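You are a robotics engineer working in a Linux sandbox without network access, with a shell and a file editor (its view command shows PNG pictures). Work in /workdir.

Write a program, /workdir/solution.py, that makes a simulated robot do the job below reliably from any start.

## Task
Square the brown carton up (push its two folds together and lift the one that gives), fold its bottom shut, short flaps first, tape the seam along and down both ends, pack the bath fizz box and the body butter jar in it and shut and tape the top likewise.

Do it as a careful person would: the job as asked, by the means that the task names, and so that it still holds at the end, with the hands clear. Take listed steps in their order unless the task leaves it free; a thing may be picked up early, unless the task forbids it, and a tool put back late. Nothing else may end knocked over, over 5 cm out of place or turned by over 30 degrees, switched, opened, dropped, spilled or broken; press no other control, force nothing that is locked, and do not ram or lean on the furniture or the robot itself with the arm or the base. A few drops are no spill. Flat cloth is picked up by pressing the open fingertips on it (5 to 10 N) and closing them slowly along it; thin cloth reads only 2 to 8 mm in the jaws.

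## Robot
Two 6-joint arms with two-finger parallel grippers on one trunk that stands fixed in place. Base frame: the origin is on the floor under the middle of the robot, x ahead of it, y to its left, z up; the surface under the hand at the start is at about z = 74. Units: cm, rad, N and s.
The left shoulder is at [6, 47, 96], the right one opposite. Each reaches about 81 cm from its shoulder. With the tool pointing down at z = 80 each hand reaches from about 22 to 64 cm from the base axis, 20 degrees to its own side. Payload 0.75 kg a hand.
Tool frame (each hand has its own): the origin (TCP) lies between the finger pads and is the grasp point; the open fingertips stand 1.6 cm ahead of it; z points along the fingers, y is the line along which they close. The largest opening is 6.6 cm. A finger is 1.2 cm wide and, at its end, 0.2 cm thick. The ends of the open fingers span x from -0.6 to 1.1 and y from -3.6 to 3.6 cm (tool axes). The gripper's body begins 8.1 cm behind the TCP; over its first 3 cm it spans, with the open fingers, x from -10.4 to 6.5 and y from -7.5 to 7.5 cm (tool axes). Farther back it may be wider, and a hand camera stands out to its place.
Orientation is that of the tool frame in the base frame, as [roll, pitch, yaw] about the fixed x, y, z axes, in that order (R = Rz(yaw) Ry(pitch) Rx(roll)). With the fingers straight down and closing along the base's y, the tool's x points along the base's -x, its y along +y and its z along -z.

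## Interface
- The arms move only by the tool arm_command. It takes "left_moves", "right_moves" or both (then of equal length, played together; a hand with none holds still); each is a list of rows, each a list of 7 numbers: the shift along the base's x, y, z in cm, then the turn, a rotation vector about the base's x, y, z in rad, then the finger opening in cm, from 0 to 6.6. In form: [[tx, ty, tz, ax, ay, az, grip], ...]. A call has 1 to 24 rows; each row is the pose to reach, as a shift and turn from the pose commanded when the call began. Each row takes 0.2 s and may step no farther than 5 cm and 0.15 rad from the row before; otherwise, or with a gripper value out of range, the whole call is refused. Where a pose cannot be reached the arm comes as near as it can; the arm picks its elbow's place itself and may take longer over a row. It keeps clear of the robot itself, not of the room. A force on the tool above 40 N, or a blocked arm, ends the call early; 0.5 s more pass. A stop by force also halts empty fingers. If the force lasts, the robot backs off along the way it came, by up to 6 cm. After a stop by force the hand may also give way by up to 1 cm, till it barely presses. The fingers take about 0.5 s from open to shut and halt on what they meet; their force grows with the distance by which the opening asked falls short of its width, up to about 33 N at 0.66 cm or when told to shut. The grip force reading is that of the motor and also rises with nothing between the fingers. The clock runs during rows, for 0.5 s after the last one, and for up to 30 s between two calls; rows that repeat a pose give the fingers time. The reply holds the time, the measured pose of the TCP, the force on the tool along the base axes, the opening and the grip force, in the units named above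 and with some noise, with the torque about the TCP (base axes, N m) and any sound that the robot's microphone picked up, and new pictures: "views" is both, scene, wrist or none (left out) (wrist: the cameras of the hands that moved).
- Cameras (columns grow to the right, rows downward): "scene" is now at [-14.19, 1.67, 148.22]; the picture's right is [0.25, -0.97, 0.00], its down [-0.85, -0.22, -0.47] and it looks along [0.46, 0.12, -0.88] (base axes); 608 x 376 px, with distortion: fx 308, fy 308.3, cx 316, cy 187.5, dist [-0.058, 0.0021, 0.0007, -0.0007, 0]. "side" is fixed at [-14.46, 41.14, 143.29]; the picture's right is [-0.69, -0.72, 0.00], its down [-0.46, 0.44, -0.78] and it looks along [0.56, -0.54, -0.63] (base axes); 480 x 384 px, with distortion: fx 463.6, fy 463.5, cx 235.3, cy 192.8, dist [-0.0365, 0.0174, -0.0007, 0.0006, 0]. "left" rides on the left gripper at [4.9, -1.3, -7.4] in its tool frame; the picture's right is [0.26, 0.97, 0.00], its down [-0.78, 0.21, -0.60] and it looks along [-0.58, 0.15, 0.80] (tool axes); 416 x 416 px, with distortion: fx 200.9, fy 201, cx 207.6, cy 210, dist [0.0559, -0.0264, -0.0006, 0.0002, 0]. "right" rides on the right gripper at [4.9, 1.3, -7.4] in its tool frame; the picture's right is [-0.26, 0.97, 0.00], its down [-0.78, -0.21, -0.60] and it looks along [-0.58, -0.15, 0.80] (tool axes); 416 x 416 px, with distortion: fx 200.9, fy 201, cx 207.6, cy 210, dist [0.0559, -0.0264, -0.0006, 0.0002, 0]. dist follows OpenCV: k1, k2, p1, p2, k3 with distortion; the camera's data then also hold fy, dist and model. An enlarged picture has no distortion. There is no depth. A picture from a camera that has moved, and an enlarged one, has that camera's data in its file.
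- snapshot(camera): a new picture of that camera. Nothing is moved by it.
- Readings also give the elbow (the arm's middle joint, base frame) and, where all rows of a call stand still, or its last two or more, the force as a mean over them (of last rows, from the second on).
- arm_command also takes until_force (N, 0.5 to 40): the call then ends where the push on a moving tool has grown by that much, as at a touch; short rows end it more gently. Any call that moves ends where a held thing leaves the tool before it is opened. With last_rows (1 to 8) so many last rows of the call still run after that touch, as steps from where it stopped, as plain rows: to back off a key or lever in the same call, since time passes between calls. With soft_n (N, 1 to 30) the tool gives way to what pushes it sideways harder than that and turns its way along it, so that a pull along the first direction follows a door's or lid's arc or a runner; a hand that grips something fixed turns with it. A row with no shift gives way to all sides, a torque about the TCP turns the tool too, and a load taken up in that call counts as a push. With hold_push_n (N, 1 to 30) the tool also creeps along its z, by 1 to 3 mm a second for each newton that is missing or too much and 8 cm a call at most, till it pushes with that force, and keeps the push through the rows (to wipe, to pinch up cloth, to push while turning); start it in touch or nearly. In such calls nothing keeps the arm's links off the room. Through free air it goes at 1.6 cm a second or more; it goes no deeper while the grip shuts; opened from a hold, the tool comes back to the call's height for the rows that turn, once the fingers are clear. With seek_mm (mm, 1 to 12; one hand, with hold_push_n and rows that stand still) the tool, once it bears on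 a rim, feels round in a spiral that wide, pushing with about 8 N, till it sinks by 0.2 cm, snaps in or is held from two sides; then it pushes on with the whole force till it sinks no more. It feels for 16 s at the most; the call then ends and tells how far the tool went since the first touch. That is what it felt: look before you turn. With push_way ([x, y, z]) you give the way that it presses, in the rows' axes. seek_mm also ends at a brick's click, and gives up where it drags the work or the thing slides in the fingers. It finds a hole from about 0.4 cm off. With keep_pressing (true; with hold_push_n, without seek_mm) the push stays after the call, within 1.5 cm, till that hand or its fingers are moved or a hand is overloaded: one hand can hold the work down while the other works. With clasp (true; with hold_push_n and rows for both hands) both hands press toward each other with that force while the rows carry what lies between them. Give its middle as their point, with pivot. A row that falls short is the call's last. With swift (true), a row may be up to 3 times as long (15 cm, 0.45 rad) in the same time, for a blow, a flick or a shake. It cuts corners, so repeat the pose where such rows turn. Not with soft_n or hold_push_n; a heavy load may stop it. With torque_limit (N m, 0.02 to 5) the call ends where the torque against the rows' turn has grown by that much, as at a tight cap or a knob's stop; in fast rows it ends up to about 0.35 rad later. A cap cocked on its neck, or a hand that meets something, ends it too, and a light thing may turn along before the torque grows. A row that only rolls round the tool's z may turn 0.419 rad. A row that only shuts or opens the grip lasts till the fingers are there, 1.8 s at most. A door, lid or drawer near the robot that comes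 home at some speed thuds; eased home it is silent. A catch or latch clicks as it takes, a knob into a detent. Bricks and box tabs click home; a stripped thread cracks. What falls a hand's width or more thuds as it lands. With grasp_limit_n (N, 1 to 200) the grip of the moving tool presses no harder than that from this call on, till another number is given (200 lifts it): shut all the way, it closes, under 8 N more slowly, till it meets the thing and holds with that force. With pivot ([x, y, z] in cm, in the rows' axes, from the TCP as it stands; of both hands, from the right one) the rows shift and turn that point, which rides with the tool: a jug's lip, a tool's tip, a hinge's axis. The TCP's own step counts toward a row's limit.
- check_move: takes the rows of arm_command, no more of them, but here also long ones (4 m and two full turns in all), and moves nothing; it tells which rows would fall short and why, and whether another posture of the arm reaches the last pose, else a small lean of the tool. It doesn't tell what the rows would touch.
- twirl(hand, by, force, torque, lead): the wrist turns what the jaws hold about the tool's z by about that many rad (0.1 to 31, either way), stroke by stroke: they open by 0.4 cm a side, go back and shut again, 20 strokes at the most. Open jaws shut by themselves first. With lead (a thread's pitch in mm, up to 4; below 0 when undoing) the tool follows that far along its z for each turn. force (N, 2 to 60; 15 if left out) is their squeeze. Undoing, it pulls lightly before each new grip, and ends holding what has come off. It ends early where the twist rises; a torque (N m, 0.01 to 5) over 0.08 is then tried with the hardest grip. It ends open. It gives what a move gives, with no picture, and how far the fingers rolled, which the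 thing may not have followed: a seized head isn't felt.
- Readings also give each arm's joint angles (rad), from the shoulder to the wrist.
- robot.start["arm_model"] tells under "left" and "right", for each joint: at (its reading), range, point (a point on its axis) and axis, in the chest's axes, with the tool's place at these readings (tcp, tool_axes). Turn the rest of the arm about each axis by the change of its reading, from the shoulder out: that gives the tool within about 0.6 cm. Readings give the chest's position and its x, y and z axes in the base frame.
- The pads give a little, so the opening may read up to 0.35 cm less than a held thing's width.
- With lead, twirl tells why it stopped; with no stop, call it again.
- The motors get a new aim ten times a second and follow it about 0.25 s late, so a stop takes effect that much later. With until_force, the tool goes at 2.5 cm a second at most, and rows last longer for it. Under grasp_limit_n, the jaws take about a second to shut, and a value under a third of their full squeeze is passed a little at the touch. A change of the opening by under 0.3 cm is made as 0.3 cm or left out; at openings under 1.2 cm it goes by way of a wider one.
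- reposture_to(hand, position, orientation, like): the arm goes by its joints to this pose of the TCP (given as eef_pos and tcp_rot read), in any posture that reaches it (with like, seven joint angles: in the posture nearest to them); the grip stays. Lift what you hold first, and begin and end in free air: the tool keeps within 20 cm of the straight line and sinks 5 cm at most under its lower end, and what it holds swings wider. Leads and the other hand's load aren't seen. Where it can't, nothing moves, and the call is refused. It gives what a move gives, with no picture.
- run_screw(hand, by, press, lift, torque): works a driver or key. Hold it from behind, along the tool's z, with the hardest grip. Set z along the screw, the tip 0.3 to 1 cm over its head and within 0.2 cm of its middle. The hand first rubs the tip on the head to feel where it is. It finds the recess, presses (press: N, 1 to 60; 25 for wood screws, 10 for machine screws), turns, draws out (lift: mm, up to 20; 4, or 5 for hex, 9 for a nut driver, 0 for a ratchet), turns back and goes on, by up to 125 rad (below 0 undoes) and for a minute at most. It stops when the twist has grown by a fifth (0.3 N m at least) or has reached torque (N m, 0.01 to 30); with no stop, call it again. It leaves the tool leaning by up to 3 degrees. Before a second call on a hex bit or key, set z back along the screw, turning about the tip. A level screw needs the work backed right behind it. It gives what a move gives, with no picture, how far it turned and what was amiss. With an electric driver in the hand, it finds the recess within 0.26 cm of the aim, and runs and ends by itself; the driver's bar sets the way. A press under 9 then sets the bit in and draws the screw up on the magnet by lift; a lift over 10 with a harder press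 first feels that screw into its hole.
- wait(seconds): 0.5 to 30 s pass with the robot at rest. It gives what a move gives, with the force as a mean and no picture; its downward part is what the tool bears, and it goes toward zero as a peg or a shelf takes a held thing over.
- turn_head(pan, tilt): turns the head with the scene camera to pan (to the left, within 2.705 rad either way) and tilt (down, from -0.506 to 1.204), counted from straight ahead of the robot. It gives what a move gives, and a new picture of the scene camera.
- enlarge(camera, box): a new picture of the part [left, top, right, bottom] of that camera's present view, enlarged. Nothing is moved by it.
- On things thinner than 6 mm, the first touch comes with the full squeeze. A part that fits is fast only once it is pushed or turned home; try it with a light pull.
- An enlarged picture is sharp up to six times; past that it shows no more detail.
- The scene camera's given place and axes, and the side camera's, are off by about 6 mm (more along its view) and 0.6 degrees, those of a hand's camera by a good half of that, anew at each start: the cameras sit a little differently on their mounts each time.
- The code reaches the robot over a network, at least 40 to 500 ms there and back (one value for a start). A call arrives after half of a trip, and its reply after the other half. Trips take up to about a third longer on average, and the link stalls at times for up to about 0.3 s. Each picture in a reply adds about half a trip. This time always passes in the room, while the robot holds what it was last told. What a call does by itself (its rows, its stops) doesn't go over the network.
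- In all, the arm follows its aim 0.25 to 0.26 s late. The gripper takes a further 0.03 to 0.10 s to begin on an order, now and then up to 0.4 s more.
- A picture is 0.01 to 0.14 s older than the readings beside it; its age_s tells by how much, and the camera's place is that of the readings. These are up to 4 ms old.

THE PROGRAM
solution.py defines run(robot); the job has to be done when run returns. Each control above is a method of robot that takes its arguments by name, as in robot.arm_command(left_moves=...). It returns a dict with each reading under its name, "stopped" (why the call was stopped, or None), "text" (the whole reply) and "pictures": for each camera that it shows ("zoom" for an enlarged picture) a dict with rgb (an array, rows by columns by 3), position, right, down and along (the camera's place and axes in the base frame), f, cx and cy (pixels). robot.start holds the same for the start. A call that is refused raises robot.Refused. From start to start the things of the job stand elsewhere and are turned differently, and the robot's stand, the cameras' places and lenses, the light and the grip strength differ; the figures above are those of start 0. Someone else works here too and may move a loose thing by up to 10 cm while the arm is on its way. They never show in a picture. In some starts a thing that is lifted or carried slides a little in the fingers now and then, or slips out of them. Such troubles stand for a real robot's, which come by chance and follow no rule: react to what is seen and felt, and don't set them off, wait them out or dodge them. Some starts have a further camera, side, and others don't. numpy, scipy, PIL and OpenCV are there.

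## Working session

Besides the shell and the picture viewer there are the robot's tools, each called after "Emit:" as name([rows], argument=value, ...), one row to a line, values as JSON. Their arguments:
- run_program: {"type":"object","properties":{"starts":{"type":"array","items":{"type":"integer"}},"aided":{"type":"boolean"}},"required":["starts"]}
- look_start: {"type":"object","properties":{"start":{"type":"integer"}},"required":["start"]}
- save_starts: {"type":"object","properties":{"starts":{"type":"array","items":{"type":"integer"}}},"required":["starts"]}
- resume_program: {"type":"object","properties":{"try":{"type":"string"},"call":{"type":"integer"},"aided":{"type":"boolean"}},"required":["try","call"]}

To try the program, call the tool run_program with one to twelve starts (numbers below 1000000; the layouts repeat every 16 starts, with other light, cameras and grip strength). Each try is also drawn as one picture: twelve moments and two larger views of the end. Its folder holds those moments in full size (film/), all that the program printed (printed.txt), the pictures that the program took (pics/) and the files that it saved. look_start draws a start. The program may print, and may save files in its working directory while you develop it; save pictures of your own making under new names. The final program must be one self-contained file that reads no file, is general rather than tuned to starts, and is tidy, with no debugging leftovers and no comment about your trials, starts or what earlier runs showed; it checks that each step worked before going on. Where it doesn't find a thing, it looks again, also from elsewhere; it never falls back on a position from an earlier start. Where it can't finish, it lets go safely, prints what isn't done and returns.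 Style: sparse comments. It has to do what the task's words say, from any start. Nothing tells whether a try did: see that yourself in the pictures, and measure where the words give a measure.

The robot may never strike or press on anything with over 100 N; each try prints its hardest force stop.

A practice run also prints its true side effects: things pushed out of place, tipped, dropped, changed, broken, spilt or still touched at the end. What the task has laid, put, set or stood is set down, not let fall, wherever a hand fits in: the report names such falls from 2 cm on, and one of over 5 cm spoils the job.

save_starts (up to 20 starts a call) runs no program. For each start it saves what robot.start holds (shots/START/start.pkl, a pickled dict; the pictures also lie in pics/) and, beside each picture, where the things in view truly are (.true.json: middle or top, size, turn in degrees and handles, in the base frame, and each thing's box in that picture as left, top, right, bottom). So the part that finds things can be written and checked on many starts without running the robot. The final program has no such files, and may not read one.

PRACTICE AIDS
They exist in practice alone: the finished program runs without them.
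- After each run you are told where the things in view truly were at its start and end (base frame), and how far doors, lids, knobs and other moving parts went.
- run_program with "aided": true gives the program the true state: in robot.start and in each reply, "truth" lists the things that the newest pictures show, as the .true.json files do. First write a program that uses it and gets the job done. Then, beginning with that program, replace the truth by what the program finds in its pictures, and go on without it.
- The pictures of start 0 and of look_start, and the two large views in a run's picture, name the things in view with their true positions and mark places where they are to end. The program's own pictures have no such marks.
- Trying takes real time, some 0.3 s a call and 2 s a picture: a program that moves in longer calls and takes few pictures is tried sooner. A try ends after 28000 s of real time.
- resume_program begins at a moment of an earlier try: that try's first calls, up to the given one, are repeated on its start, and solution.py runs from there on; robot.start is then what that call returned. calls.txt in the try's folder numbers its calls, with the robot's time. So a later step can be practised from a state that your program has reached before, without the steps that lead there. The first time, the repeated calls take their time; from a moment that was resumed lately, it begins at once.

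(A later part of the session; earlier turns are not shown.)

```bash
cd /workdir && cat dev/things.py dev/stub.py dev/hooks.py res.py lg.sh
```

```text
TABLE = 74.0
SIDE = {'left': 1, 'right': -1}
LYING, BOTTOM_UP, TOP_UP = 0, 90, 270
ROLLER = vec(23.5, -3.4, 0)


def wrap(deg, period=360):
    return (deg + period / 2) % period - period / 2


def bearing(v):
    return np.degrees(np.arctan2(v[1], v[0]))


@dataclass
class Flat:
    """The flat carton; yaw points from the short panel on top to the long one."""
    mid: np.ndarray
    yaw: float


@dataclass
class Carton:
    """The opened carton. Flaps are the upper left, right, far and near one; 90 is shut."""
    mid: np.ndarray
    yaw: float
    roll: float
    skew: float = 0.0
    flaps: tuple = (0, 0, 0, 0)

    @property
    def U(self):
        return heading(self.yaw)

    @property
    def V(self):
        return heading(self.yaw + 90)

    def at(self, u, v, h):
        """A point along, across and above the middle of the rim."""
        return self.mid + u * self.U + v * self.V + (h + (15.8 if self.roll == BOTTOM_UP else 8.4)) * Z


@dataclass
class Good:
    """A thing to pack: the middle of its top, the heading of its length, and its height."""
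    top: np.ndarray
    yaw: float
    height: float

import os
JIT=(lambda v:(vec(v[0],v[1],0),v[2]))([float(x) for x in os.environ.get('JIT','0,0,0').split(',')])


class Eyes:
    def __init__(self,rig): self.rig=rig
    def view(self,P,half,kind,**more):
        g=self.rig; c=g.cams['scene']; H,W=c['rgb'].shape[:2]
        u,v=project(c,P); hw=half*c['f']/((P-c['position'])@c['along'])
        box=[int(max(0,u-hw)),int(max(0,v-hw)),int(min(W,u+hw)),int(min(H,v+hw))]
        z=g.take(g.robot.enlarge(camera='scene',box=box))['pictures']['zoom']; record(g,kind,z,**more); return truth(g)
    def head(self,pan,tilt):
        g=self.rig; g.take(g.robot.turn_head(pan=pan,tilt=tilt)); record(g,'scene',g.cams['scene'],pan=pan,tilt=tilt)
    def calibrate(self):
        for pan,tilt in((0.7,1.2),(-0.7,1.2),(0,1.2),(0,0.85)): self.head(pan,tilt)
        self.start=truth(self.rig); self.moved=None
    def flat(self):
        g=self.rig; g.take(g.robot.snapshot(camera='scene')); record(g,'scene',g.cams['scene'])
        if MOCK:
            t=self.start['brown carton']; f=Flat(vec(*t['centre'][:2],TABLE)+7.5*heading(t['yaw']),t['yaw'])
            if self.moved: f=Flat(*self.moved)
            return f
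        t=carton_truth(truth(g)); t=carton_truth(self.view(t.c,25,'flat'))
        return Flat(vec(*t.c[:2],TABLE),bearing(t.R[:,0]))
    def carton(self,guess):
        T=self.view(guess.mid+(11 if guess.roll!=TOP_UP else 8)*Z,21,'carton',guess=guess)
        if MOCK: return (replace(guess,skew=0,mid=guess.mid+JIT[0]*(guess.roll!=getattr(self,'was',None)),yaw=guess.yaw+JIT[1]*(guess.roll!=getattr(self,'was',None))),setattr(self,'was',guess.roll))[0]
        c=true_carton(T)
        if c.roll==LYING and c.skew>60: return None
        return c
    def gun(self,guess=None):
        g=self.rig
        if guess is None:
            if not MOCK: g.take(g.robot.snapshot(camera='scene')); record(g,'scene',g.cams['scene'])
            t=truth(g).get('red tape gun') or self.start['red tape gun']; guess=vec(*t['handles'][0]),turn(Z,t['yaw'])
        T=self.view(guess[0]+guess[1]@vec(9,1.5,0),19,'gun',guess=guess)
        return guess if MOCK else gun_truth(T,guess[1]) or guess
    def good(self,name):
        n={'box':'bath fizz box','jar':'body butter jar'}[name]; t=self.start[n]
        t=self.view(vec(*t['centre']),13,name).get(n,t)
        return Good(vec(*t['centre'][:2],t['foot_top_z'][1]),t['yaw'],t['size'][2])
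    def wrist(self,name):
        g=self.rig; g.take(g.robot.snapshot(camera='left')); record(g,'wrist_'+name,g.cams['left']); self.good(name)

import json, pickle, os, sys, re, traceback
np.set_printoptions(precision=2, suppress=True, linewidth=160)
MOCK='mock' in os.getcwd()
def log(*a):
    with open('log.txt','a') as f: print(*a, file=f)
def truth(g): return {t['name']:t for t in g.read.get('truth') or []}
def fmt(v,d=1): return ','.join(f'{x:.{d}f}' for x in v)
WALLS=('front','right','back','left')
def parts_model(c,R,th,fl):
    d=vec(np.cos(th),0,np.sin(th)); n=vec(-np.sin(th),0,np.cos(th)); out={}
    for w,mid,inw,h in(('front',-7.525*d,Z,4.3),('back',7.525*d,-Z,4.3),('right',10.5*X,n,3.9),('left',-10.5*X,-n,3.9)):
        m=mid-0.175*inw
        out['brown carton'+('' if w=='front' else f' {w} wall'),'centre']=m
        for e,s in(('top',1),('bottom',-1)):
            f=np.radians(fl.get((w,e),0)); p=m+s*h*Y
            out[f'brown carton {w} {e} flap','pivot']=p; out[f'brown carton {w} {e} flap','centre']=p+3.8*(s*Y*np.cos(f)+inw*np.sin(f))
    return {k:c+R@v for k,v in out.items()}
class CT: pass
def carton_truth(T):
    fl={(w,e):T[f'brown carton {w} {e} flap']['now'] for w in WALLS for e in('top','bottom') if f'brown carton {w} {e} flap' in T}
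    ths=[T[f'brown carton {w} wall']['now'] if w!='back' else 180-T['brown carton back wall']['now'] for w in WALLS[1:] if f'brown carton {w} wall' in T]
    best=None
    for th in ([np.mean(ths)] if ths else range(0,136,1)):
        M=parts_model(np.zeros(3),np.eye(3),np.radians(th),fl); K=[k for k in M if k[0] in T and k[1] in T[k[0]]]
        if len(K)<3: return None
        A=np.array([M[k] for k in K]); B=np.array([T[k[0]][k[1]] for k in K]); a,b=A.mean(0),B.mean(0)
        r,e=Rot.align_vectors(B-b,A-a)
        if best is None or e<best[0]: best=(e,th,r.as_matrix(),b-r.as_matrix()@a)
    t=CT(); t.err,t.th,t.R,t.c=best; t.fl=fl; return t
def true_carton(T):
    t=carton_truth(T)
    if t is None: return None
    top=t.R[:,1]; mid=vec(t.c[0],t.c[1],TABLE)
    if abs(top[2])<0.7: return Carton(mid,bearing(top),LYING,90-t.th)
    U=t.R[:,0]*np.sign(t.R[0,0]); V=np.cross(Z,U); e='top' if top[2]>0 else 'bottom'
    short=t.R@vec(np.cos(np.radians(t.th)),0,np.sin(np.radians(t.th))); s=np.sign(short@V)
    order=(('back','front') if s>0 else ('front','back'))+(('right','left') if t.R[0,0]>0 else ('left','right'))
    return Carton(mid,bearing(U),TOP_UP if top[2]>0 else BOTTOM_UP,wrap(bearing(short*s)-bearing(V)),tuple(t.fl.get((w,e),np.nan) for w in order))
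def gun_truth(T,R0):
    from scipy.optimize import least_squares
    t=T.get('red tape gun')
    if not t: return None
    c,o=vec(*t['centre']),vec(*t['handles'][0])
    def res(w):
        R=expm(w)@R0; dy=(np.arctan2(R[1,0],R[0,0])-np.radians(t['yaw'])+np.pi)%(2*np.pi)-np.pi
        return np.r_[(R@vec(9.34,1.70,0)-(c-o))/0.05, dy*np.hypot(*R[:2,0])/0.006, (np.arccos(np.clip(R[2,2],-1,1))-np.radians(t['tilt']))/0.006, w/0.2]
    R=expm(least_squares(res,np.zeros(3)).x)@R0
    return (o+c-R@vec(9.34,1.70,0))/2, R
JOB=[None]
def caller():
    f=sys._getframe(2); names=[]
    while f:
        if f.f_code.co_name not in('move','path','both','fly','go','shift','run','swing','<lambda>','park','logged','look','gauge','view','carry') and f.f_locals.get('self') is not None and not names:
            if isinstance(f.f_locals['self'],Job): return f'{f.f_code.co_name}:{f.f_lineno-getattr(Job,f.f_code.co_name,f).__code__.co_firstlineno if hasattr(Job,f.f_code.co_name) else 0}'
        f=f.f_back
    return '?'
def cstate(g,tag='',hands=HANDS):
    T=truth(g); t=carton_truth(T); out=f"{tag} t={g.read['clock']:.0f} "; job=JOB[0]; c=None
    if t:
        c=true_carton(T); out+=f"c={fmt(t.c)} y{c.yaw:.0f} th={t.th:.0f} "
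        tilt=np.degrees(np.arcsin(np.clip(t.R[2,1],-1,1)))
        if c.roll==LYING: out+=f"e1z={t.R[2,0]:.2f} "
        else: out+='F['+' '.join('-' if np.isnan(f) else f'{f:.0f}' for f in c.flaps)+'] '
        if 1.5<abs(tilt)<88.5: out+=f'pitch={tilt:.0f} '
    for h in hands:
        p=g.tip(h)
        if c and c.roll!=LYING: p=(p-c.at(0,0,0))@np.column_stack([c.U,c.V,Z])
        out+=f"| {h[0]} {fmt(p)} e={fmt(g.lag(h))} F={fmt(g.force(h),0)} "
        if g.arm[h].grip==0 and g.opening(h)>0.15: out+=f'o={g.opening(h):.1f} '
    if job and job.held and g.opening('right')>1 and g.arm['right'].grip==0:
        m=gun_truth(T,g.rot('right')@job.held[1])
        if m and c:
            F=np.column_stack([c.U,c.V,Z]); est=g.pos('right')+g.rot('right')@(job.held[0]+job.held[1]@ROLLER); r=m[0]+m[1]@ROLLER
            out+=f"| roller {fmt((r-c.at(0,0,0))@F)} d={fmt((r-est)@F)} lean={np.degrees(np.arctan2(m[1][:,0]@c.U,-m[1][2,0])):.0f} ax={fmt(m[1][:,2]@F,2)} "
    if 'pack' in tag:
        for n in('bath fizz box','body butter jar'):
            if n in T and c: out+=f"| {n[-3:]} {fmt((vec(*T[n]['centre'])-c.at(0,0,0))@np.column_stack([c.U,c.V,Z]))} t{T[n]['tilt']} "
    log(out+(' STOP '+g.read['stopped'][11:90] if g.read['stopped'] else '')+''.join(' SHORT '+str(v)[:110] for k,v in g.read.items() if 'out of reach' in k)+''.join(f' {k}={v}' for k,v in g.read.items() if k=='heard'))
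    with open('truth.jsonl','a') as fo: fo.write(json.dumps({'tag':tag,'t':g.read['clock'],'truth':g.read.get('truth'),'aim':{h:[g.arm[h].p.tolist(),g.arm[h].R.tolist()] for h in HANDS},'sent':{h:[v.tolist() for v in g.arm[h].sent] for h in HANDS},'r':{k:v for k,v in g.read.items() if k not in('pictures','truth','arm_model','text')}})+'\n')
_move=Rig.move
def logged(self,paths,*a,**k):
    ok=_move(self,paths,*a,**k); cstate(self,caller(),tuple(paths)); return ok
Rig.move=logged
def plain(o):
    if isinstance(o,(Carton,Flat,Good)): return ('@'+type(o).__name__,dict(o.__dict__))
    return o
def unplain(o):
    if isinstance(o,tuple) and len(o)==2 and isinstance(o[0],str) and o[0][:1]=='@': return globals()[o[0][1:]](**o[1])
    return o
def record(g,kind,cam,**more):
    n=len([f for f in os.listdir('.') if f.startswith('look_')])
    cv2.imwrite(f'img_{n:03d}.png',cam['rgb'][...,::-1])
    pickle.dump({'kind':kind,'tag':caller(),'cam':{k:v for k,v in cam.items() if k!='rgb'},'truth':truth(g),'read':{k:v for k,v in g.read.items() if k not in('pictures','truth','arm_model','text')},**{k:plain(v) for k,v in more.items()}},open(f'look_{n:03d}.pkl','wb'))
def save_ck(job,name):
    g=job.rig; g.take(g.robot.wait(seconds=0.5))
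    pickle.dump({'arm':{h:dict(g.arm[h].__dict__) for h in HANDS},'cams':g.cams,'read':g.read,'job':{k:plain(v) for k,v in job.__dict__.items() if k not in('rig','eyes')},'eyes':{k:plain(v) for k,v in job.eyes.__dict__.items() if k!='rig'}},open(f'ck_{name}.pkl','wb'))
    log(f"CK {name} {g.read['clock']}")
def load_ck(robot,path):
    d=pickle.load(open(path,'rb')); g=Rig.__new__(Rig); g.robot=robot; g.read=robot.start if 'left_eef_pos' in robot.start and not MOCK else d['read']; g.cams=d['cams']; g.arm={}
    for h in HANDS:
        g.arm[h]=Arm.__new__(Arm); g.arm[h].__dict__.update(d['arm'][h])
        if MOCK: robot.q[h]=g.arm[h].q; robot.cmd[h]=g.arm[h].sent
    job=Job.__new__(Job); job.rig=g; job.eyes=Eyes(g); job.__dict__.update({k:unplain(v) for k,v in d['job'].items()}); job.eyes.__dict__.update({k:unplain(v) for k,v in d['eyes'].items()})
    return job
def run(robot):
    job=load_ck(robot,CK) if CK else Job(robot); JOB[0]=job
    for i,name in enumerate(STEPS):
        if i<=STAGE or i>LAST: continue
        log(f'== {i} {name}')
        try: getattr(job,name)()
        except Exception as e:
            log('FAILED',traceback.format_exc()[-900:]); print('FAILED in',name,repr(e)[:150])
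            if MOCK: raise
            return
        save_ck(job,str(i))
if MOCK:
    _drag=Job.drag
    def drag(self,flat,goal,angle):
        _drag(self,flat,goal,angle); self.eyes.moved=(goal,flat.yaw+angle)
    Job.drag=drag
    Job.squeeze=lambda self,hands,across,first,last,pinch:(self.both(hands((first+last)/2)),(first+last)/2)[1]
    _lift=Job.lift_fold; Job.lift_fold=lambda self,*a:(_lift(self,*a),self.both({h:tip_at(a[0].mid+SIDE[h]*17.2*Y+(0.3 if h=="left" else 7)*Z,inward(h,0,20),0) for h in HANDS}),True)[2]
#!/usr/bin/env python3
"""res.py FILES LAST [RUN STAGE] : builds solution.py, prints the call number to resume from"""
import sys,re,os,glob
src=''.join(open(f'/workdir/dev/{n}.py').read() for n in sys.argv[1].split(','))+f'\nLAST={sys.argv[2]}\n'
if len(sys.argv)>3:
    run=sys.argv[3]; d=f'/workdir/runs/{run}'
    t=float(re.search(rf'CK {sys.argv[4]} (\S+)',open(d+'/log.txt').read()).group(1))
    L=[l.split() for l in open(d+'/calls.txt') if l[0].isdigit()]
    k=min((l for l in L if 'wait' in l),key=lambda l:abs(float(l[1])-t)); print('resume',run,'call',k)
    src+=f"\nCK={d+'/ck_'+sys.argv[4]+'.pkl'!r}\nSTAGE={sys.argv[4]}\n"
else: src+="\nCK=None\nSTAGE=-1\n"
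open('/workdir/solution.py','w').write(src)
#!/bin/bash
# lg.sh RUN PATTERN [head N]
grep -E "$2" runs/$1/log.txt | sed -E 's/e1z=[-0-9.]* //; s/ t=[0-9]+//; s/-0\.0/0/g; s/^([a-z]{4})[a-z_]*:/\1:/; s/the force on the tool passed.*//' | cut -c1-${4:-170} | head -${3:-40}
```

```bash
cd /workdir && sed -n 1,420p dev/job.py
```

```text
PARK = {('left', 1): (vec(28, 20, 107), DOWN, 6.6),
        ('right', 1): (vec(28, -29, 107), turn(X, 15) @ DOWN, 6.6),
        ('right', -1): (vec(28, -29, 107), frame(turn(X, 20) @ -Z, x=X), 6.6)}
ASIDE = (vec(30, -50, 106), *PARK['right', -1][1:])
FAST = dict(speed=20, spin=0.65)


def tip_at(p, R, grip=None):
    return p - TIP * R[:, 2], R, grip


def raised(pose, by):
    return pose[0] + by * Z, *pose[1:]


def inward(h, yaw, tilt):
    """A hand that leans away from the middle, with its small camera outside."""
    return turn(Z, yaw) @ frame(turn(X, -SIDE[h] * tilt) @ -Z, x=SIDE[h] * Y)


def swept(angle, r, off):
    """Inward and upward place of a point r along a flap and `off` outside it."""
    a = np.radians(angle)
    return r * np.sin(a) - off * np.cos(a), r * np.cos(a) + off * np.sin(a)


def on_long_flap(c, h, angle, tilt, r=5.6, off=0.4, u=0.0):
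    side = SIDE[h]
    inside, up = swept(angle, r, off)
    return tip_at(c.at(u, side * (7.7 - inside), 0.4 + up), frame(turn(c.U, -side * tilt) @ -Z, x=-side * c.V), 0)


def astride(c, angle, tilt, opening, r=5.7, ahead=0.0):
    """The right fingers about the right flap; the outer one is `ahead` of its face."""
    inside, up = swept(angle, r, 0.18 - ahead)
    R = frame(turn(c.U, tilt) @ -Z, x=-c.U)
    return tip_at(c.at(7.3, inside - 7.7, 0.4 + up) + R[:, 1] * opening / 2, R, opening)


def on_end(c, h, u, v, up, opening=6.6, lean=26):
    """Fingers spread along the carton, with the one nearer to the robot at u, v, up."""
    side = SIDE[h]
    M = turn(c.U, -13 if h == 'left' else 24) @ turn(c.V, -side * lean)
    return tip_at(c.at(u, v, up) + M @ c.U * opening / 2, frame(M @ -Z, x=M @ c.V * -side), opening)


def on_far_flap(c, angle):
    """In the end the second finger stands behind the far wall, where it keeps the carton from sliding."""
    inside, up = swept(angle, np.interp(angle, (30, 100), (5.9, 4.6)), 0.3)
    inside += np.interp(angle, (0, 15, 45, 75), (0, 0.8, 0.8, 0))
    return on_end(c, 'right', 10.68 - inside, -0.5, up, np.interp(angle, (15, 60), (1, 5.6)),
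                  np.interp(angle, (0, 60), (12, 25)))


def on_near_flap(c, angle):
    inside, up = swept(angle, 5.9, 0.3)
    return on_end(c, 'left', inside - 10.68, np.interp(angle, (40, 90), (-0.3, 2.3)), up)


def on_last_flap(c, angle, r=None):
    """The open left hand ends with a fingertip on each long flap."""
    inside, up = swept(angle, r or np.interp(angle, (-50, 30, 90), (6.2, 5.6, 4.3)), 0.3)
    M = turn(c.U, -np.interp(angle, (-60, 0, 75), (32, 20, 0))) @ turn(c.V, -np.interp(angle, (0, 80), (0, 30)))
    return tip_at(c.at(-6.5, 7.7 - inside, 0.4 + up) - 3.3 * M @ c.V, frame(M @ -Z, x=M @ -c.U), 6.6)


class Job:
    def __init__(self, robot):
        self.rig = Rig(robot)
        self.eyes = Eyes(self.rig)
        self.carton = None
        self.span = None
        self.held = None

    def both(self, *steps, **options):
        self.rig.move({h: [step[h] for step in steps] for h in steps[0]}, **options)
        if self.rig.read['stopped']:
            raise Stopped(self.rig.read['stopped'])

    def path(self, h, *poses, **options):
        self.both(*[{h: pose} for pose in poses], **options)

    def fly(self, poses):
        """Through free air; an arm that ends far off has lost its commanded pose."""
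        for _ in range(2):
            self.both(poses, free=True, **FAST)
            lost = [h for h in poses if np.linalg.norm(self.rig.lag(h)) > 1.2]
            if not lost:
                return
            for h in lost:
                self.rig.repose(h)

    def pause(self, seconds):
        self.rig.take(self.rig.robot.wait(seconds=seconds))

    def park(self, *hands):
        self.fly({h: PARK[h, np.sign(self.rig.arm[h].q[4])] for h in hands or HANDS})

    def pinch(self, across):
        """How far the two hands are held apart against their aims."""
        return (self.rig.lag('left') - self.rig.lag('right')) @ across

    def squeeze(self, hands, across, first, last, force):
        """Brings the hands together step by step; the gap at which they press, or None."""
        for gap in np.arange(first, last, -0.2):
            self.both(hands(gap), speed=2)
            pinch = self.pinch(across)
            if pinch > force / 10 or pinch > 0.3 and (self.rig.force('left') - self.rig.force('right')) @ across > 2 * force:
                return gap

    def touch_down(self, hands):
        """The heights, as they are read, at which the fingertips meet the table."""
        rig, height, floor = self.rig, dict.fromkeys(HANDS, 1.5), {}
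        while len(floor) < 2:
            before = {h: rig.tip(h)[2] for h in HANDS if h not in floor}
            for h in before:
                height[h] -= 0.2
            self.both(hands(height), speed=2)
            for h, z in before.items():
                pressing = rig.lag(h)[2] > 0.2 or rig.force(h)[2] > 12
                if pressing and z - rig.tip(h)[2] < 0.07 or rig.force(h)[2] > 18 or height[h] < -1.5:
                    floor[h] = rig.tip(h)[2] - TABLE
        return floor

    def look(self, flaps=None):
        guess = replace(self.carton, flaps=flaps) if flaps else self.carton
        self.carton = self.eyes.carton(guess)
        return self.carton

    def survey(self):
        for h in HANDS:
            self.rig.repose(h)
        self.rig.swing({'right': ASIDE}, -1, **FAST)
        self.park('left')
        self.eyes.calibrate()
        box, jar, (p, R) = self.eyes.good('box'), self.eyes.good('jar'), self.eyes.gun()
        goods = min(jar.top[1] - 2.9, box.top[1] - np.abs(heading(box.yaw))[:2] @ (2.4, 6.3))
        self.span = (p + R @ vec(12.9, 2.6, 0))[1] + 5.4, goods

    def drag(self, flat, goal, angle):
        """Slides and turns the flat carton under two fingertips."""
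        across = heading(90 - angle / 2)
        reach = 1 / np.max(np.abs(turn(Z, -flat.yaw) @ across)[:2] / (13, 8.5))

        def hands(k, z):
            mid, arm = flat.mid + (goal - flat.mid) * k, turn(Z, angle * k) @ across * reach
            return {h: tip_at(mid + s * arm + z * Z, inward(h, 0, 22), 0) for h, s in SIDE.items()}

        self.fly(hands(0, 12))
        self.both(hands(0, 2.5))
        press = dict(hold_push_n=4, push_way=[0, 0, -1])
        self.both(*[hands(0, 2.5)] * 10, **press)
        self.both(*[hands(k, 2.5) for k in np.linspace(0, 1, 7)[1:]], speed=7, **press)
        self.both(hands(1, 6), speed=6)
        for h in HANDS:
            self.rig.repose(h)
        self.both(hands(1, 14), speed=20)
        self.park()

    def arrange(self):
        """Brings the flat carton between the hands, with a fold toward each."""
        right, left = self.span
        low, high = right + 22.5, left - 30
        goal = vec(34, min(max(low, -10), high) if low < high else (low + high) / 2, TABLE)
        middle = vec(38.5, (left + right) / 2, TABLE)
        for _ in range(6):
            flat = self.eyes.flat()
            angle = wrap(-90 - flat.yaw)
            if abs(angle) < 7 and np.all(np.abs(flat.mid - goal)[:2] < (3, 1.5)):
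                return flat
            if abs(angle) > 35 and np.linalg.norm(flat.mid - middle) > 3:
                self.drag(flat, middle, 0)
            else:
                self.drag(flat, goal if abs(angle) < 110 else middle, np.clip(angle, -100, 100))
        raise Trouble('the flat carton does not slide into place')

    def lift_fold(self, flat, rise):
        """Pushes the folds together, level with their creases, and lifts the right one. True if it gave."""
        rig, yaw = self.rig, flat.yaw + 90
        V = heading(yaw + 90)

        def folds(y, height, up=0.0):
            return {h: tip_at(flat.mid + SIDE[h] * y * V + (height[h] + up * (h == 'right')) * Z, inward(h, yaw, 22), 0)
                    for h in HANDS}

        def apart():
            return np.linalg.norm(rig.tip('left') - rig.tip('right'))

        high, low = dict.fromkeys(HANDS, 12), dict.fromkeys(HANDS, 1.75)
        self.fly(folds(20.2, high))
        self.both(folds(20.2, low))
        rig.settle(*HANDS)
        floor = self.touch_down(lambda height: folds(20.2, height))
        self.both(folds(19.9, {h: z + 0.4 for h, z in floor.items()}, 0.3), folds(19.2, floor, rise), speed=2)
        pushed = y = self.squeeze(lambda y: folds(y, floor, rise), V, 18.6, 16.3, 20)
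        if pushed:
            flat_span, pinch = apart(), self.pinch(V)
            for up, share in ((1.5, 1), (3, 1), (4.3, 0.9), (5.4, 0.8), (6.4, 0.7), (7.2, 0.6)):
                y -= np.clip((pinch * share - self.pinch(V)) / 2, 0, 0.5) + up / 50
                self.both(folds(y, floor, rise + up), speed=2.5)
            if 0.55 < flat_span - apart() < 2.8:
                return True
            self.both(folds(pushed + 0.4, floor, rise + 0.5), speed=3)
        self.both(folds(20, low), folds(20, high), speed=8)
        self.park()
        return False

    def bend_square(self, flat):
        """Carries the two folds on till the carton is past square, and lays it on a short wall."""
        rig, yaw = self.rig, flat.yaw + 90
        U, V, goal = heading(yaw), heading(yaw + 90), vec(34.5, -7, TABLE)

        def folds(corner, rise, k=1.0, under=1.0, inside=0.1):
            slopes = rise, corner - rise
            tilts = np.interp(rise, (10, 65), (22, 40)), np.interp(rise, (25, 65, 76), (22, 38, 50))
            foot = (flat.mid - 3 * V) * (1 - k) + (goal + 7.5 * V) * k
            poses = {}
            for (h, side), wall, slope, tilt in zip(SIDE.items(), (21, 15), slopes, tilts):
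                fold = foot + turn(U, side * slope) @ V * side * wall + side * V * (corner / 400 - inside)
                R = inward(h, yaw, tilt)
                below = turn(U, -side * min(tilt, 90 - slope)) @ -Z * under
                poses[h] = tip_at(fold + below + 0.6 * R[:, 0], R, 0)
            return poses

        off = {h: rig.pos(h) - pose[0] for h, pose in folds(29, 0, 0, 0, 0).items()}

        def carry(*state):
            self.both({h: (p + off[h], R, 0) for h, (p, R, _) in folds(*state).items()}, speed=5)
            for h in HANDS:
                if rig.force(h)[2] > 15:
                    off[h] += 0.7 * rig.lag(h)[2] * Z

        for corner in (37, 46, 56, 68, 80, 92, 104, 114, 122, 127, 130, 133, 136, 139, 142):
            carry(corner, np.interp(corner, (29, 60, 135), (0, 20, 67)), np.interp(corner, (45, 114), (0, 1)),
                  np.interp(corner, (29, 56, 92, 122), (0, 0.5, 0.8, 1.6)), np.interp(corner, (35, 60), (0.4, 0.1)))
            if corner > 120 and self.pinch(V) > 0.6:
                break
        self.pause(20)
        for corner, rise in ((124, 69), (114, 72), (106, 76), (100, 80), (95, 84)):
            carry(corner, rise, 1, np.interp(corner, (95, 114), (0.8, 1.6)))
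        left, right = (rig.arm[h].p for h in HANDS)
        self.both({'left': (left + V, None, None), 'right': (right - 4 * V, None, None)}, speed=3)
        self.both({'left': (left + 9 * V + 8 * Z, None, None), 'right': (right - 9 * V + 22 * Z, None, None)}, speed=20)
        self.park()
        return Carton(goal, yaw, LYING, 5)

    def square_up(self):
        for rise in (0.4, 0.25, 0.55, 0.4, 0.1, 0.3):
            flat = self.arrange()
            if self.lift_fold(flat, rise):
                self.carton = self.eyes.carton(self.bend_square(flat))
                if self.carton:
                    return
        raise Trouble('the carton does not open')

    def roll_over(self, goal, grasp, thumb, lean, force):
        """Clasps the long walls and turns the carton to the goal; a shut hand serves as a pivot."""
        rig, start = self.rig, self.look()
        angle = goal.roll - start.roll
        outline = np.array([(u, 0, z) for u in (-11.9 if start.roll == LYING else -4.5, 11.9) for z in (-10.85, 10.85)])

        def hands(k, lift, gap, skew=0.0):
            A = turn(Z, start.yaw + (goal.yaw - start.yaw) * k)
            Q = A @ turn(Y, start.roll + angle * k)
            mid = start.mid + (goal.mid - start.mid) * k + (lift - (outline @ Q[2]).min()) * Z + Q @ grasp
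            poses = {}
            for h in HANDS:
                pivot = h == 'left' and angle > 90
                x = -Z if pivot else A @ turn(Y, thumb + angle * k) @ Z
                out, t = SIDE[h] * A @ Y, np.radians(np.interp(k, (0, 0.1, 0.85, 1), lean[h]))
                poses[h] = tip_at(mid + out * (7.87 + gap + 0.6 * abs(np.sin(t))) + SIDE[h] * skew / 2 * A @ X,
                                  frame(x * np.sin(t) - out * np.cos(t), x=x), 0 if pivot else 6.6)
            return poses

        rig.swing(hands(0, 14, 7), -1, **FAST)
        self.both(hands(0, 0, 3.5))
        rig.settle(*HANDS)
        self.both(hands(0, 0, 1.2), speed=4)
        gap = self.squeeze(lambda gap: hands(0, 0, gap), start.V, 0.4, -3, force)
        if gap is None:
            raise Trouble('the carton is not between the hands')
        self.both(hands(0, 3, gap), speed=4)
        for ks in np.linspace(0, 1, angle // 10 + 1)[1:].reshape(-1, 3):
            self.both(*[hands(k, 3, gap) for k in ks], speed=8)
        self.both(hands(1, 0.3, gap), speed=3)
        self.carton, skew = goal, 0.0
        for _ in range(4 if start.roll == LYING else 0):
            if abs(self.look().skew) < 1.2:
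                break
            skew += np.radians(self.carton.skew) * 15
            self.both(hands(1, 0.3, gap, skew), speed=2)
        self.both(hands(1, -0.1, gap, skew), hands(1, -0.1, 3, skew), speed=3)
        self.both(hands(1, 16, 7), speed=20)
        rig.swing({h: PARK[h, 1] for h in HANDS}, 1, **FAST)
        self.look()

    def stand_up(self):
        self.roll_over(Carton(vec(32.5, -6, TABLE), -14, BOTTOM_UP), vec(-2, 0, 3.5), 90,
                       {'left': (0, 0, 0, 0), 'right': (0, 0, 0, 0)}, 14)

    def turn_over(self):
        goal = Carton(vec(38, np.clip(self.span[1] - 14, -6, -3), TABLE), -15, TOP_UP)
        self.roll_over(goal, vec(1, 0, 0), 17, {'left': (30, 25, 25, 48), 'right': (-12, -9, 15, 20)}, 19)

    def splay(self):
        """Bends the long flaps outward, so that they stay out of the way."""
        c = self.look()
        if self.rig.arm['right'].q[4] < 0: self.rig.swing({'right': PARK['right', 1]}, 1, **FAST)  # TEMP

        def hands(angle, up=0.0):
            return {h: raised(on_long_flap(c, h, angle, 22, off=-0.6), up) for h in HANDS}

        self.fly(hands(20, 7))
        self.both(hands(20))
        self.rig.settle(*HANDS)
        self.both(*map(hands, range(0, -106, -15)), speed=7)
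        self.both(hands(-80), hands(-50, 1), hands(-50, 9), speed=12)
        self.park()
        self.look((-50, -50, 0, 0))

    def fold(self):
        """Shuts the short flaps, then the long ones, and keeps them down with the left hand."""
        rig, c = self.rig, self.look()
        self.fly({'left': on_end(c, 'left', -13, 3, 13), 'right': on_end(c, 'right', 12.7, -4, 11, 1, 12)})
        self.both({'left': on_end(c, 'left', -13, -0.5, 0.3), 'right': on_end(c, 'right', 12.7, -0.5, 5.9, 1, 12)})
        rig.settle(*HANDS)
        self.path('left', on_end(c, 'left', -11, -0.5, 0), speed=4)
        self.path('right', *[on_far_flap(c, a) for a in (0, 15, 30, 45, 60, 75, 90, 100)], speed=5)
        self.path('left', on_end(c, 'left', -11.8, -0.5, 1), on_end(c, 'left', -11.8, -0.3, 5.9), speed=8)
        self.path('left', *[on_near_flap(c, a) for a in range(0, 91, 15)], speed=5)
        self.path('left', *[on_end(c, 'left', u, 2.3, up) for u, up in ((-3.6, -0.9), (-2.4, -2), (-1.3, -3.1))], speed=4)
        self.path('right', on_end(c, 'right', 7, -1, 3, 5.6), on_end(c, 'right', 9, -8, 10, 5.6), speed=8)
        self.fly({'right': raised(astride(c, -50, 40, 4.5, 12, -2), 3)})
        c = self.look((-50, -50, 95, 103))
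        start = c.flaps[1]
        self.path('right', astride(c, start, -start, 4.5, 10, -2))
        rig.settle('right')
        self.path('right', astride(c, start, -start, 4.5, ahead=-2), speed=6)
        self.path('right', astride(c, start, -start, 0, ahead=0.18), grasp_limit_n=4)
        self.pause(1)
        self.path('right', *[astride(c, a, np.interp(a, (-90, -10, 42), (90, 10, -8)), 0, ahead=0.18)
                             for a in np.linspace(start, 42, 9)], speed=6)
        self.path('right', astride(c, 45, 0, 3.5, 5.5), grasp_limit_n=200, speed=3)
        self.path('right', *[astride(c, a, tilt, 3.5, r) for a, tilt, r in
                             ((55, 12, 5.4), (65, 24, 5.3), (78, 35, 5.2), (90, 35, 5))], speed=5)
        self.path('right', astride(c, 90, 35, 3.5, 5, 0.8), speed=3)
        self.path('left', on_end(c, 'left', -2, 2.5, 0), on_end(c, 'left', -3, 4, 9), speed=8)
        self.fly({'left': raised(on_last_flap(c, -62, r=10), 6)})
        c = self.look((-50, 88, 90, 90))
        self.path('left', on_last_flap(c, -75, r=9.5))
        self.path('left', *[on_last_flap(c, a) for a in range(-75, 91, 15)], speed=6)
        self.path('left', raised(on_last_flap(c, 90), -1), speed=3)
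        self.path('right', astride(c, 90, 35, 3.5, 5, -3), astride(c, 90, 35, 3.5, 0, -12), speed=10)
        self.park('right')
        rig.swing({'right': ASIDE}, -1, **FAST)
        self.look((90, 90, 90, 90))

    def gauge(self):
        """Measures how the gun sits in the right hand."""
        p, R = self.rig.pos('right'), self.rig.rot('right')
        seen = self.eyes.gun((p + R @ self.held[0], R @ self.held[1]))
        self.held = R.T @ (seen[0] - p), R.T @ seen[1]

    def take_gun(self):
        rig = self.rig
        origin, G = self.eyes.gun()
        grasp = (origin + G @ vec(4.3, 0, -0.2), G @ frame(turn(X, 12) @ -Z, x=X), 6.0)
        self.fly({'right': raised(grasp, 18)})
        self.path('right', raised(grasp, 6))
        rig.settle('right')
        self.path('right', grasp, speed=6)
        rig.go('right', grip=0)
        self.pause(0.5)
        self.gun_place = grasp
        sag = turn(X, 180) @ turn(Y, 14)
        self.held = vec(0, 0, 1.4) - sag @ vec(4.3, 0, -1.7), sag
        rig.shift('right', 8 * Z, speed=6)
        rig.shift('right', vec(-3, 0, 16), speed=10)
        self.gauge()

    def return_gun(self):
        p, R, _ = self.gun_place
        self.fly({'right': (p + vec(-3, 0, 28), R, 0)})
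        self.rig.go('right', p + 8 * Z)
        self.rig.go('right', p + 0.2 * Z, speed=4)
        self.rig.go('right', grip=6.6)
        self.rig.shift('right', 14 * Z)
        self.park()

    def tape(self):
        """Runs the gun up the far end, along the seam and down the near end, and cuts the tape."""
        rig, c = self.rig, self.look()

        def roller(u, up, lean, v=0.0, bank=0.0):
            R = turn(Z, c.yaw) @ turn(X, bank) @ turn(Y, 90 - lean) @ turn(X, 90) @ self.held[1].T
            return c.at(u, v, up) - R @ (self.held[0] + self.held[1] @ ROLLER), R, 0

        def run(*points, speed=3):
            return self.path('right', *[roller(*point) for point in points], speed=speed)

        def steady(u, up):
            return tip_at(c.at(u, 5.3, up), turn(c.U, -40) @ frame(turn(c.V, 5) @ -Z, x=-c.U), 0)

        clear = 98 - c.at(0, 0, 0)[2]
        rig.shift('right', 6 * Z)
        self.fly({'right': roller(12, clear, 0, -20)})
        run((14.5, 4, -10, -12), (14.5, -4.5, -10), speed=10)
        rig.settle('right')
        self.gauge()
        run((13.5, -4.5, -10), (9.5, -4.5, -10))
        run((9.5, -2, -10), (10.3, 0.3, -10))
        run((10.5, 0.9, -10), (9.5, 0.9, -8), speed=2)
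        run((2, 0.8, 0), speed=4)
        rig.shift('left', 3 * Z, speed=6)
        self.path('left', tip_at(c.at(-6, 3, 4), frame(turn(c.V, -10) @ -Z, x=-c.U), 0), steady(-5, 4), steady(1, 3))
        self.path('left', steady(1, -0.8), speed=4)
        run((-9, 0.8, 5), (-11, 1, 3), (-13, 1.2, 3), speed=4)
        bank = max(0, np.degrees(np.arcsin(self.held[1][2, 0])) - 5)
```

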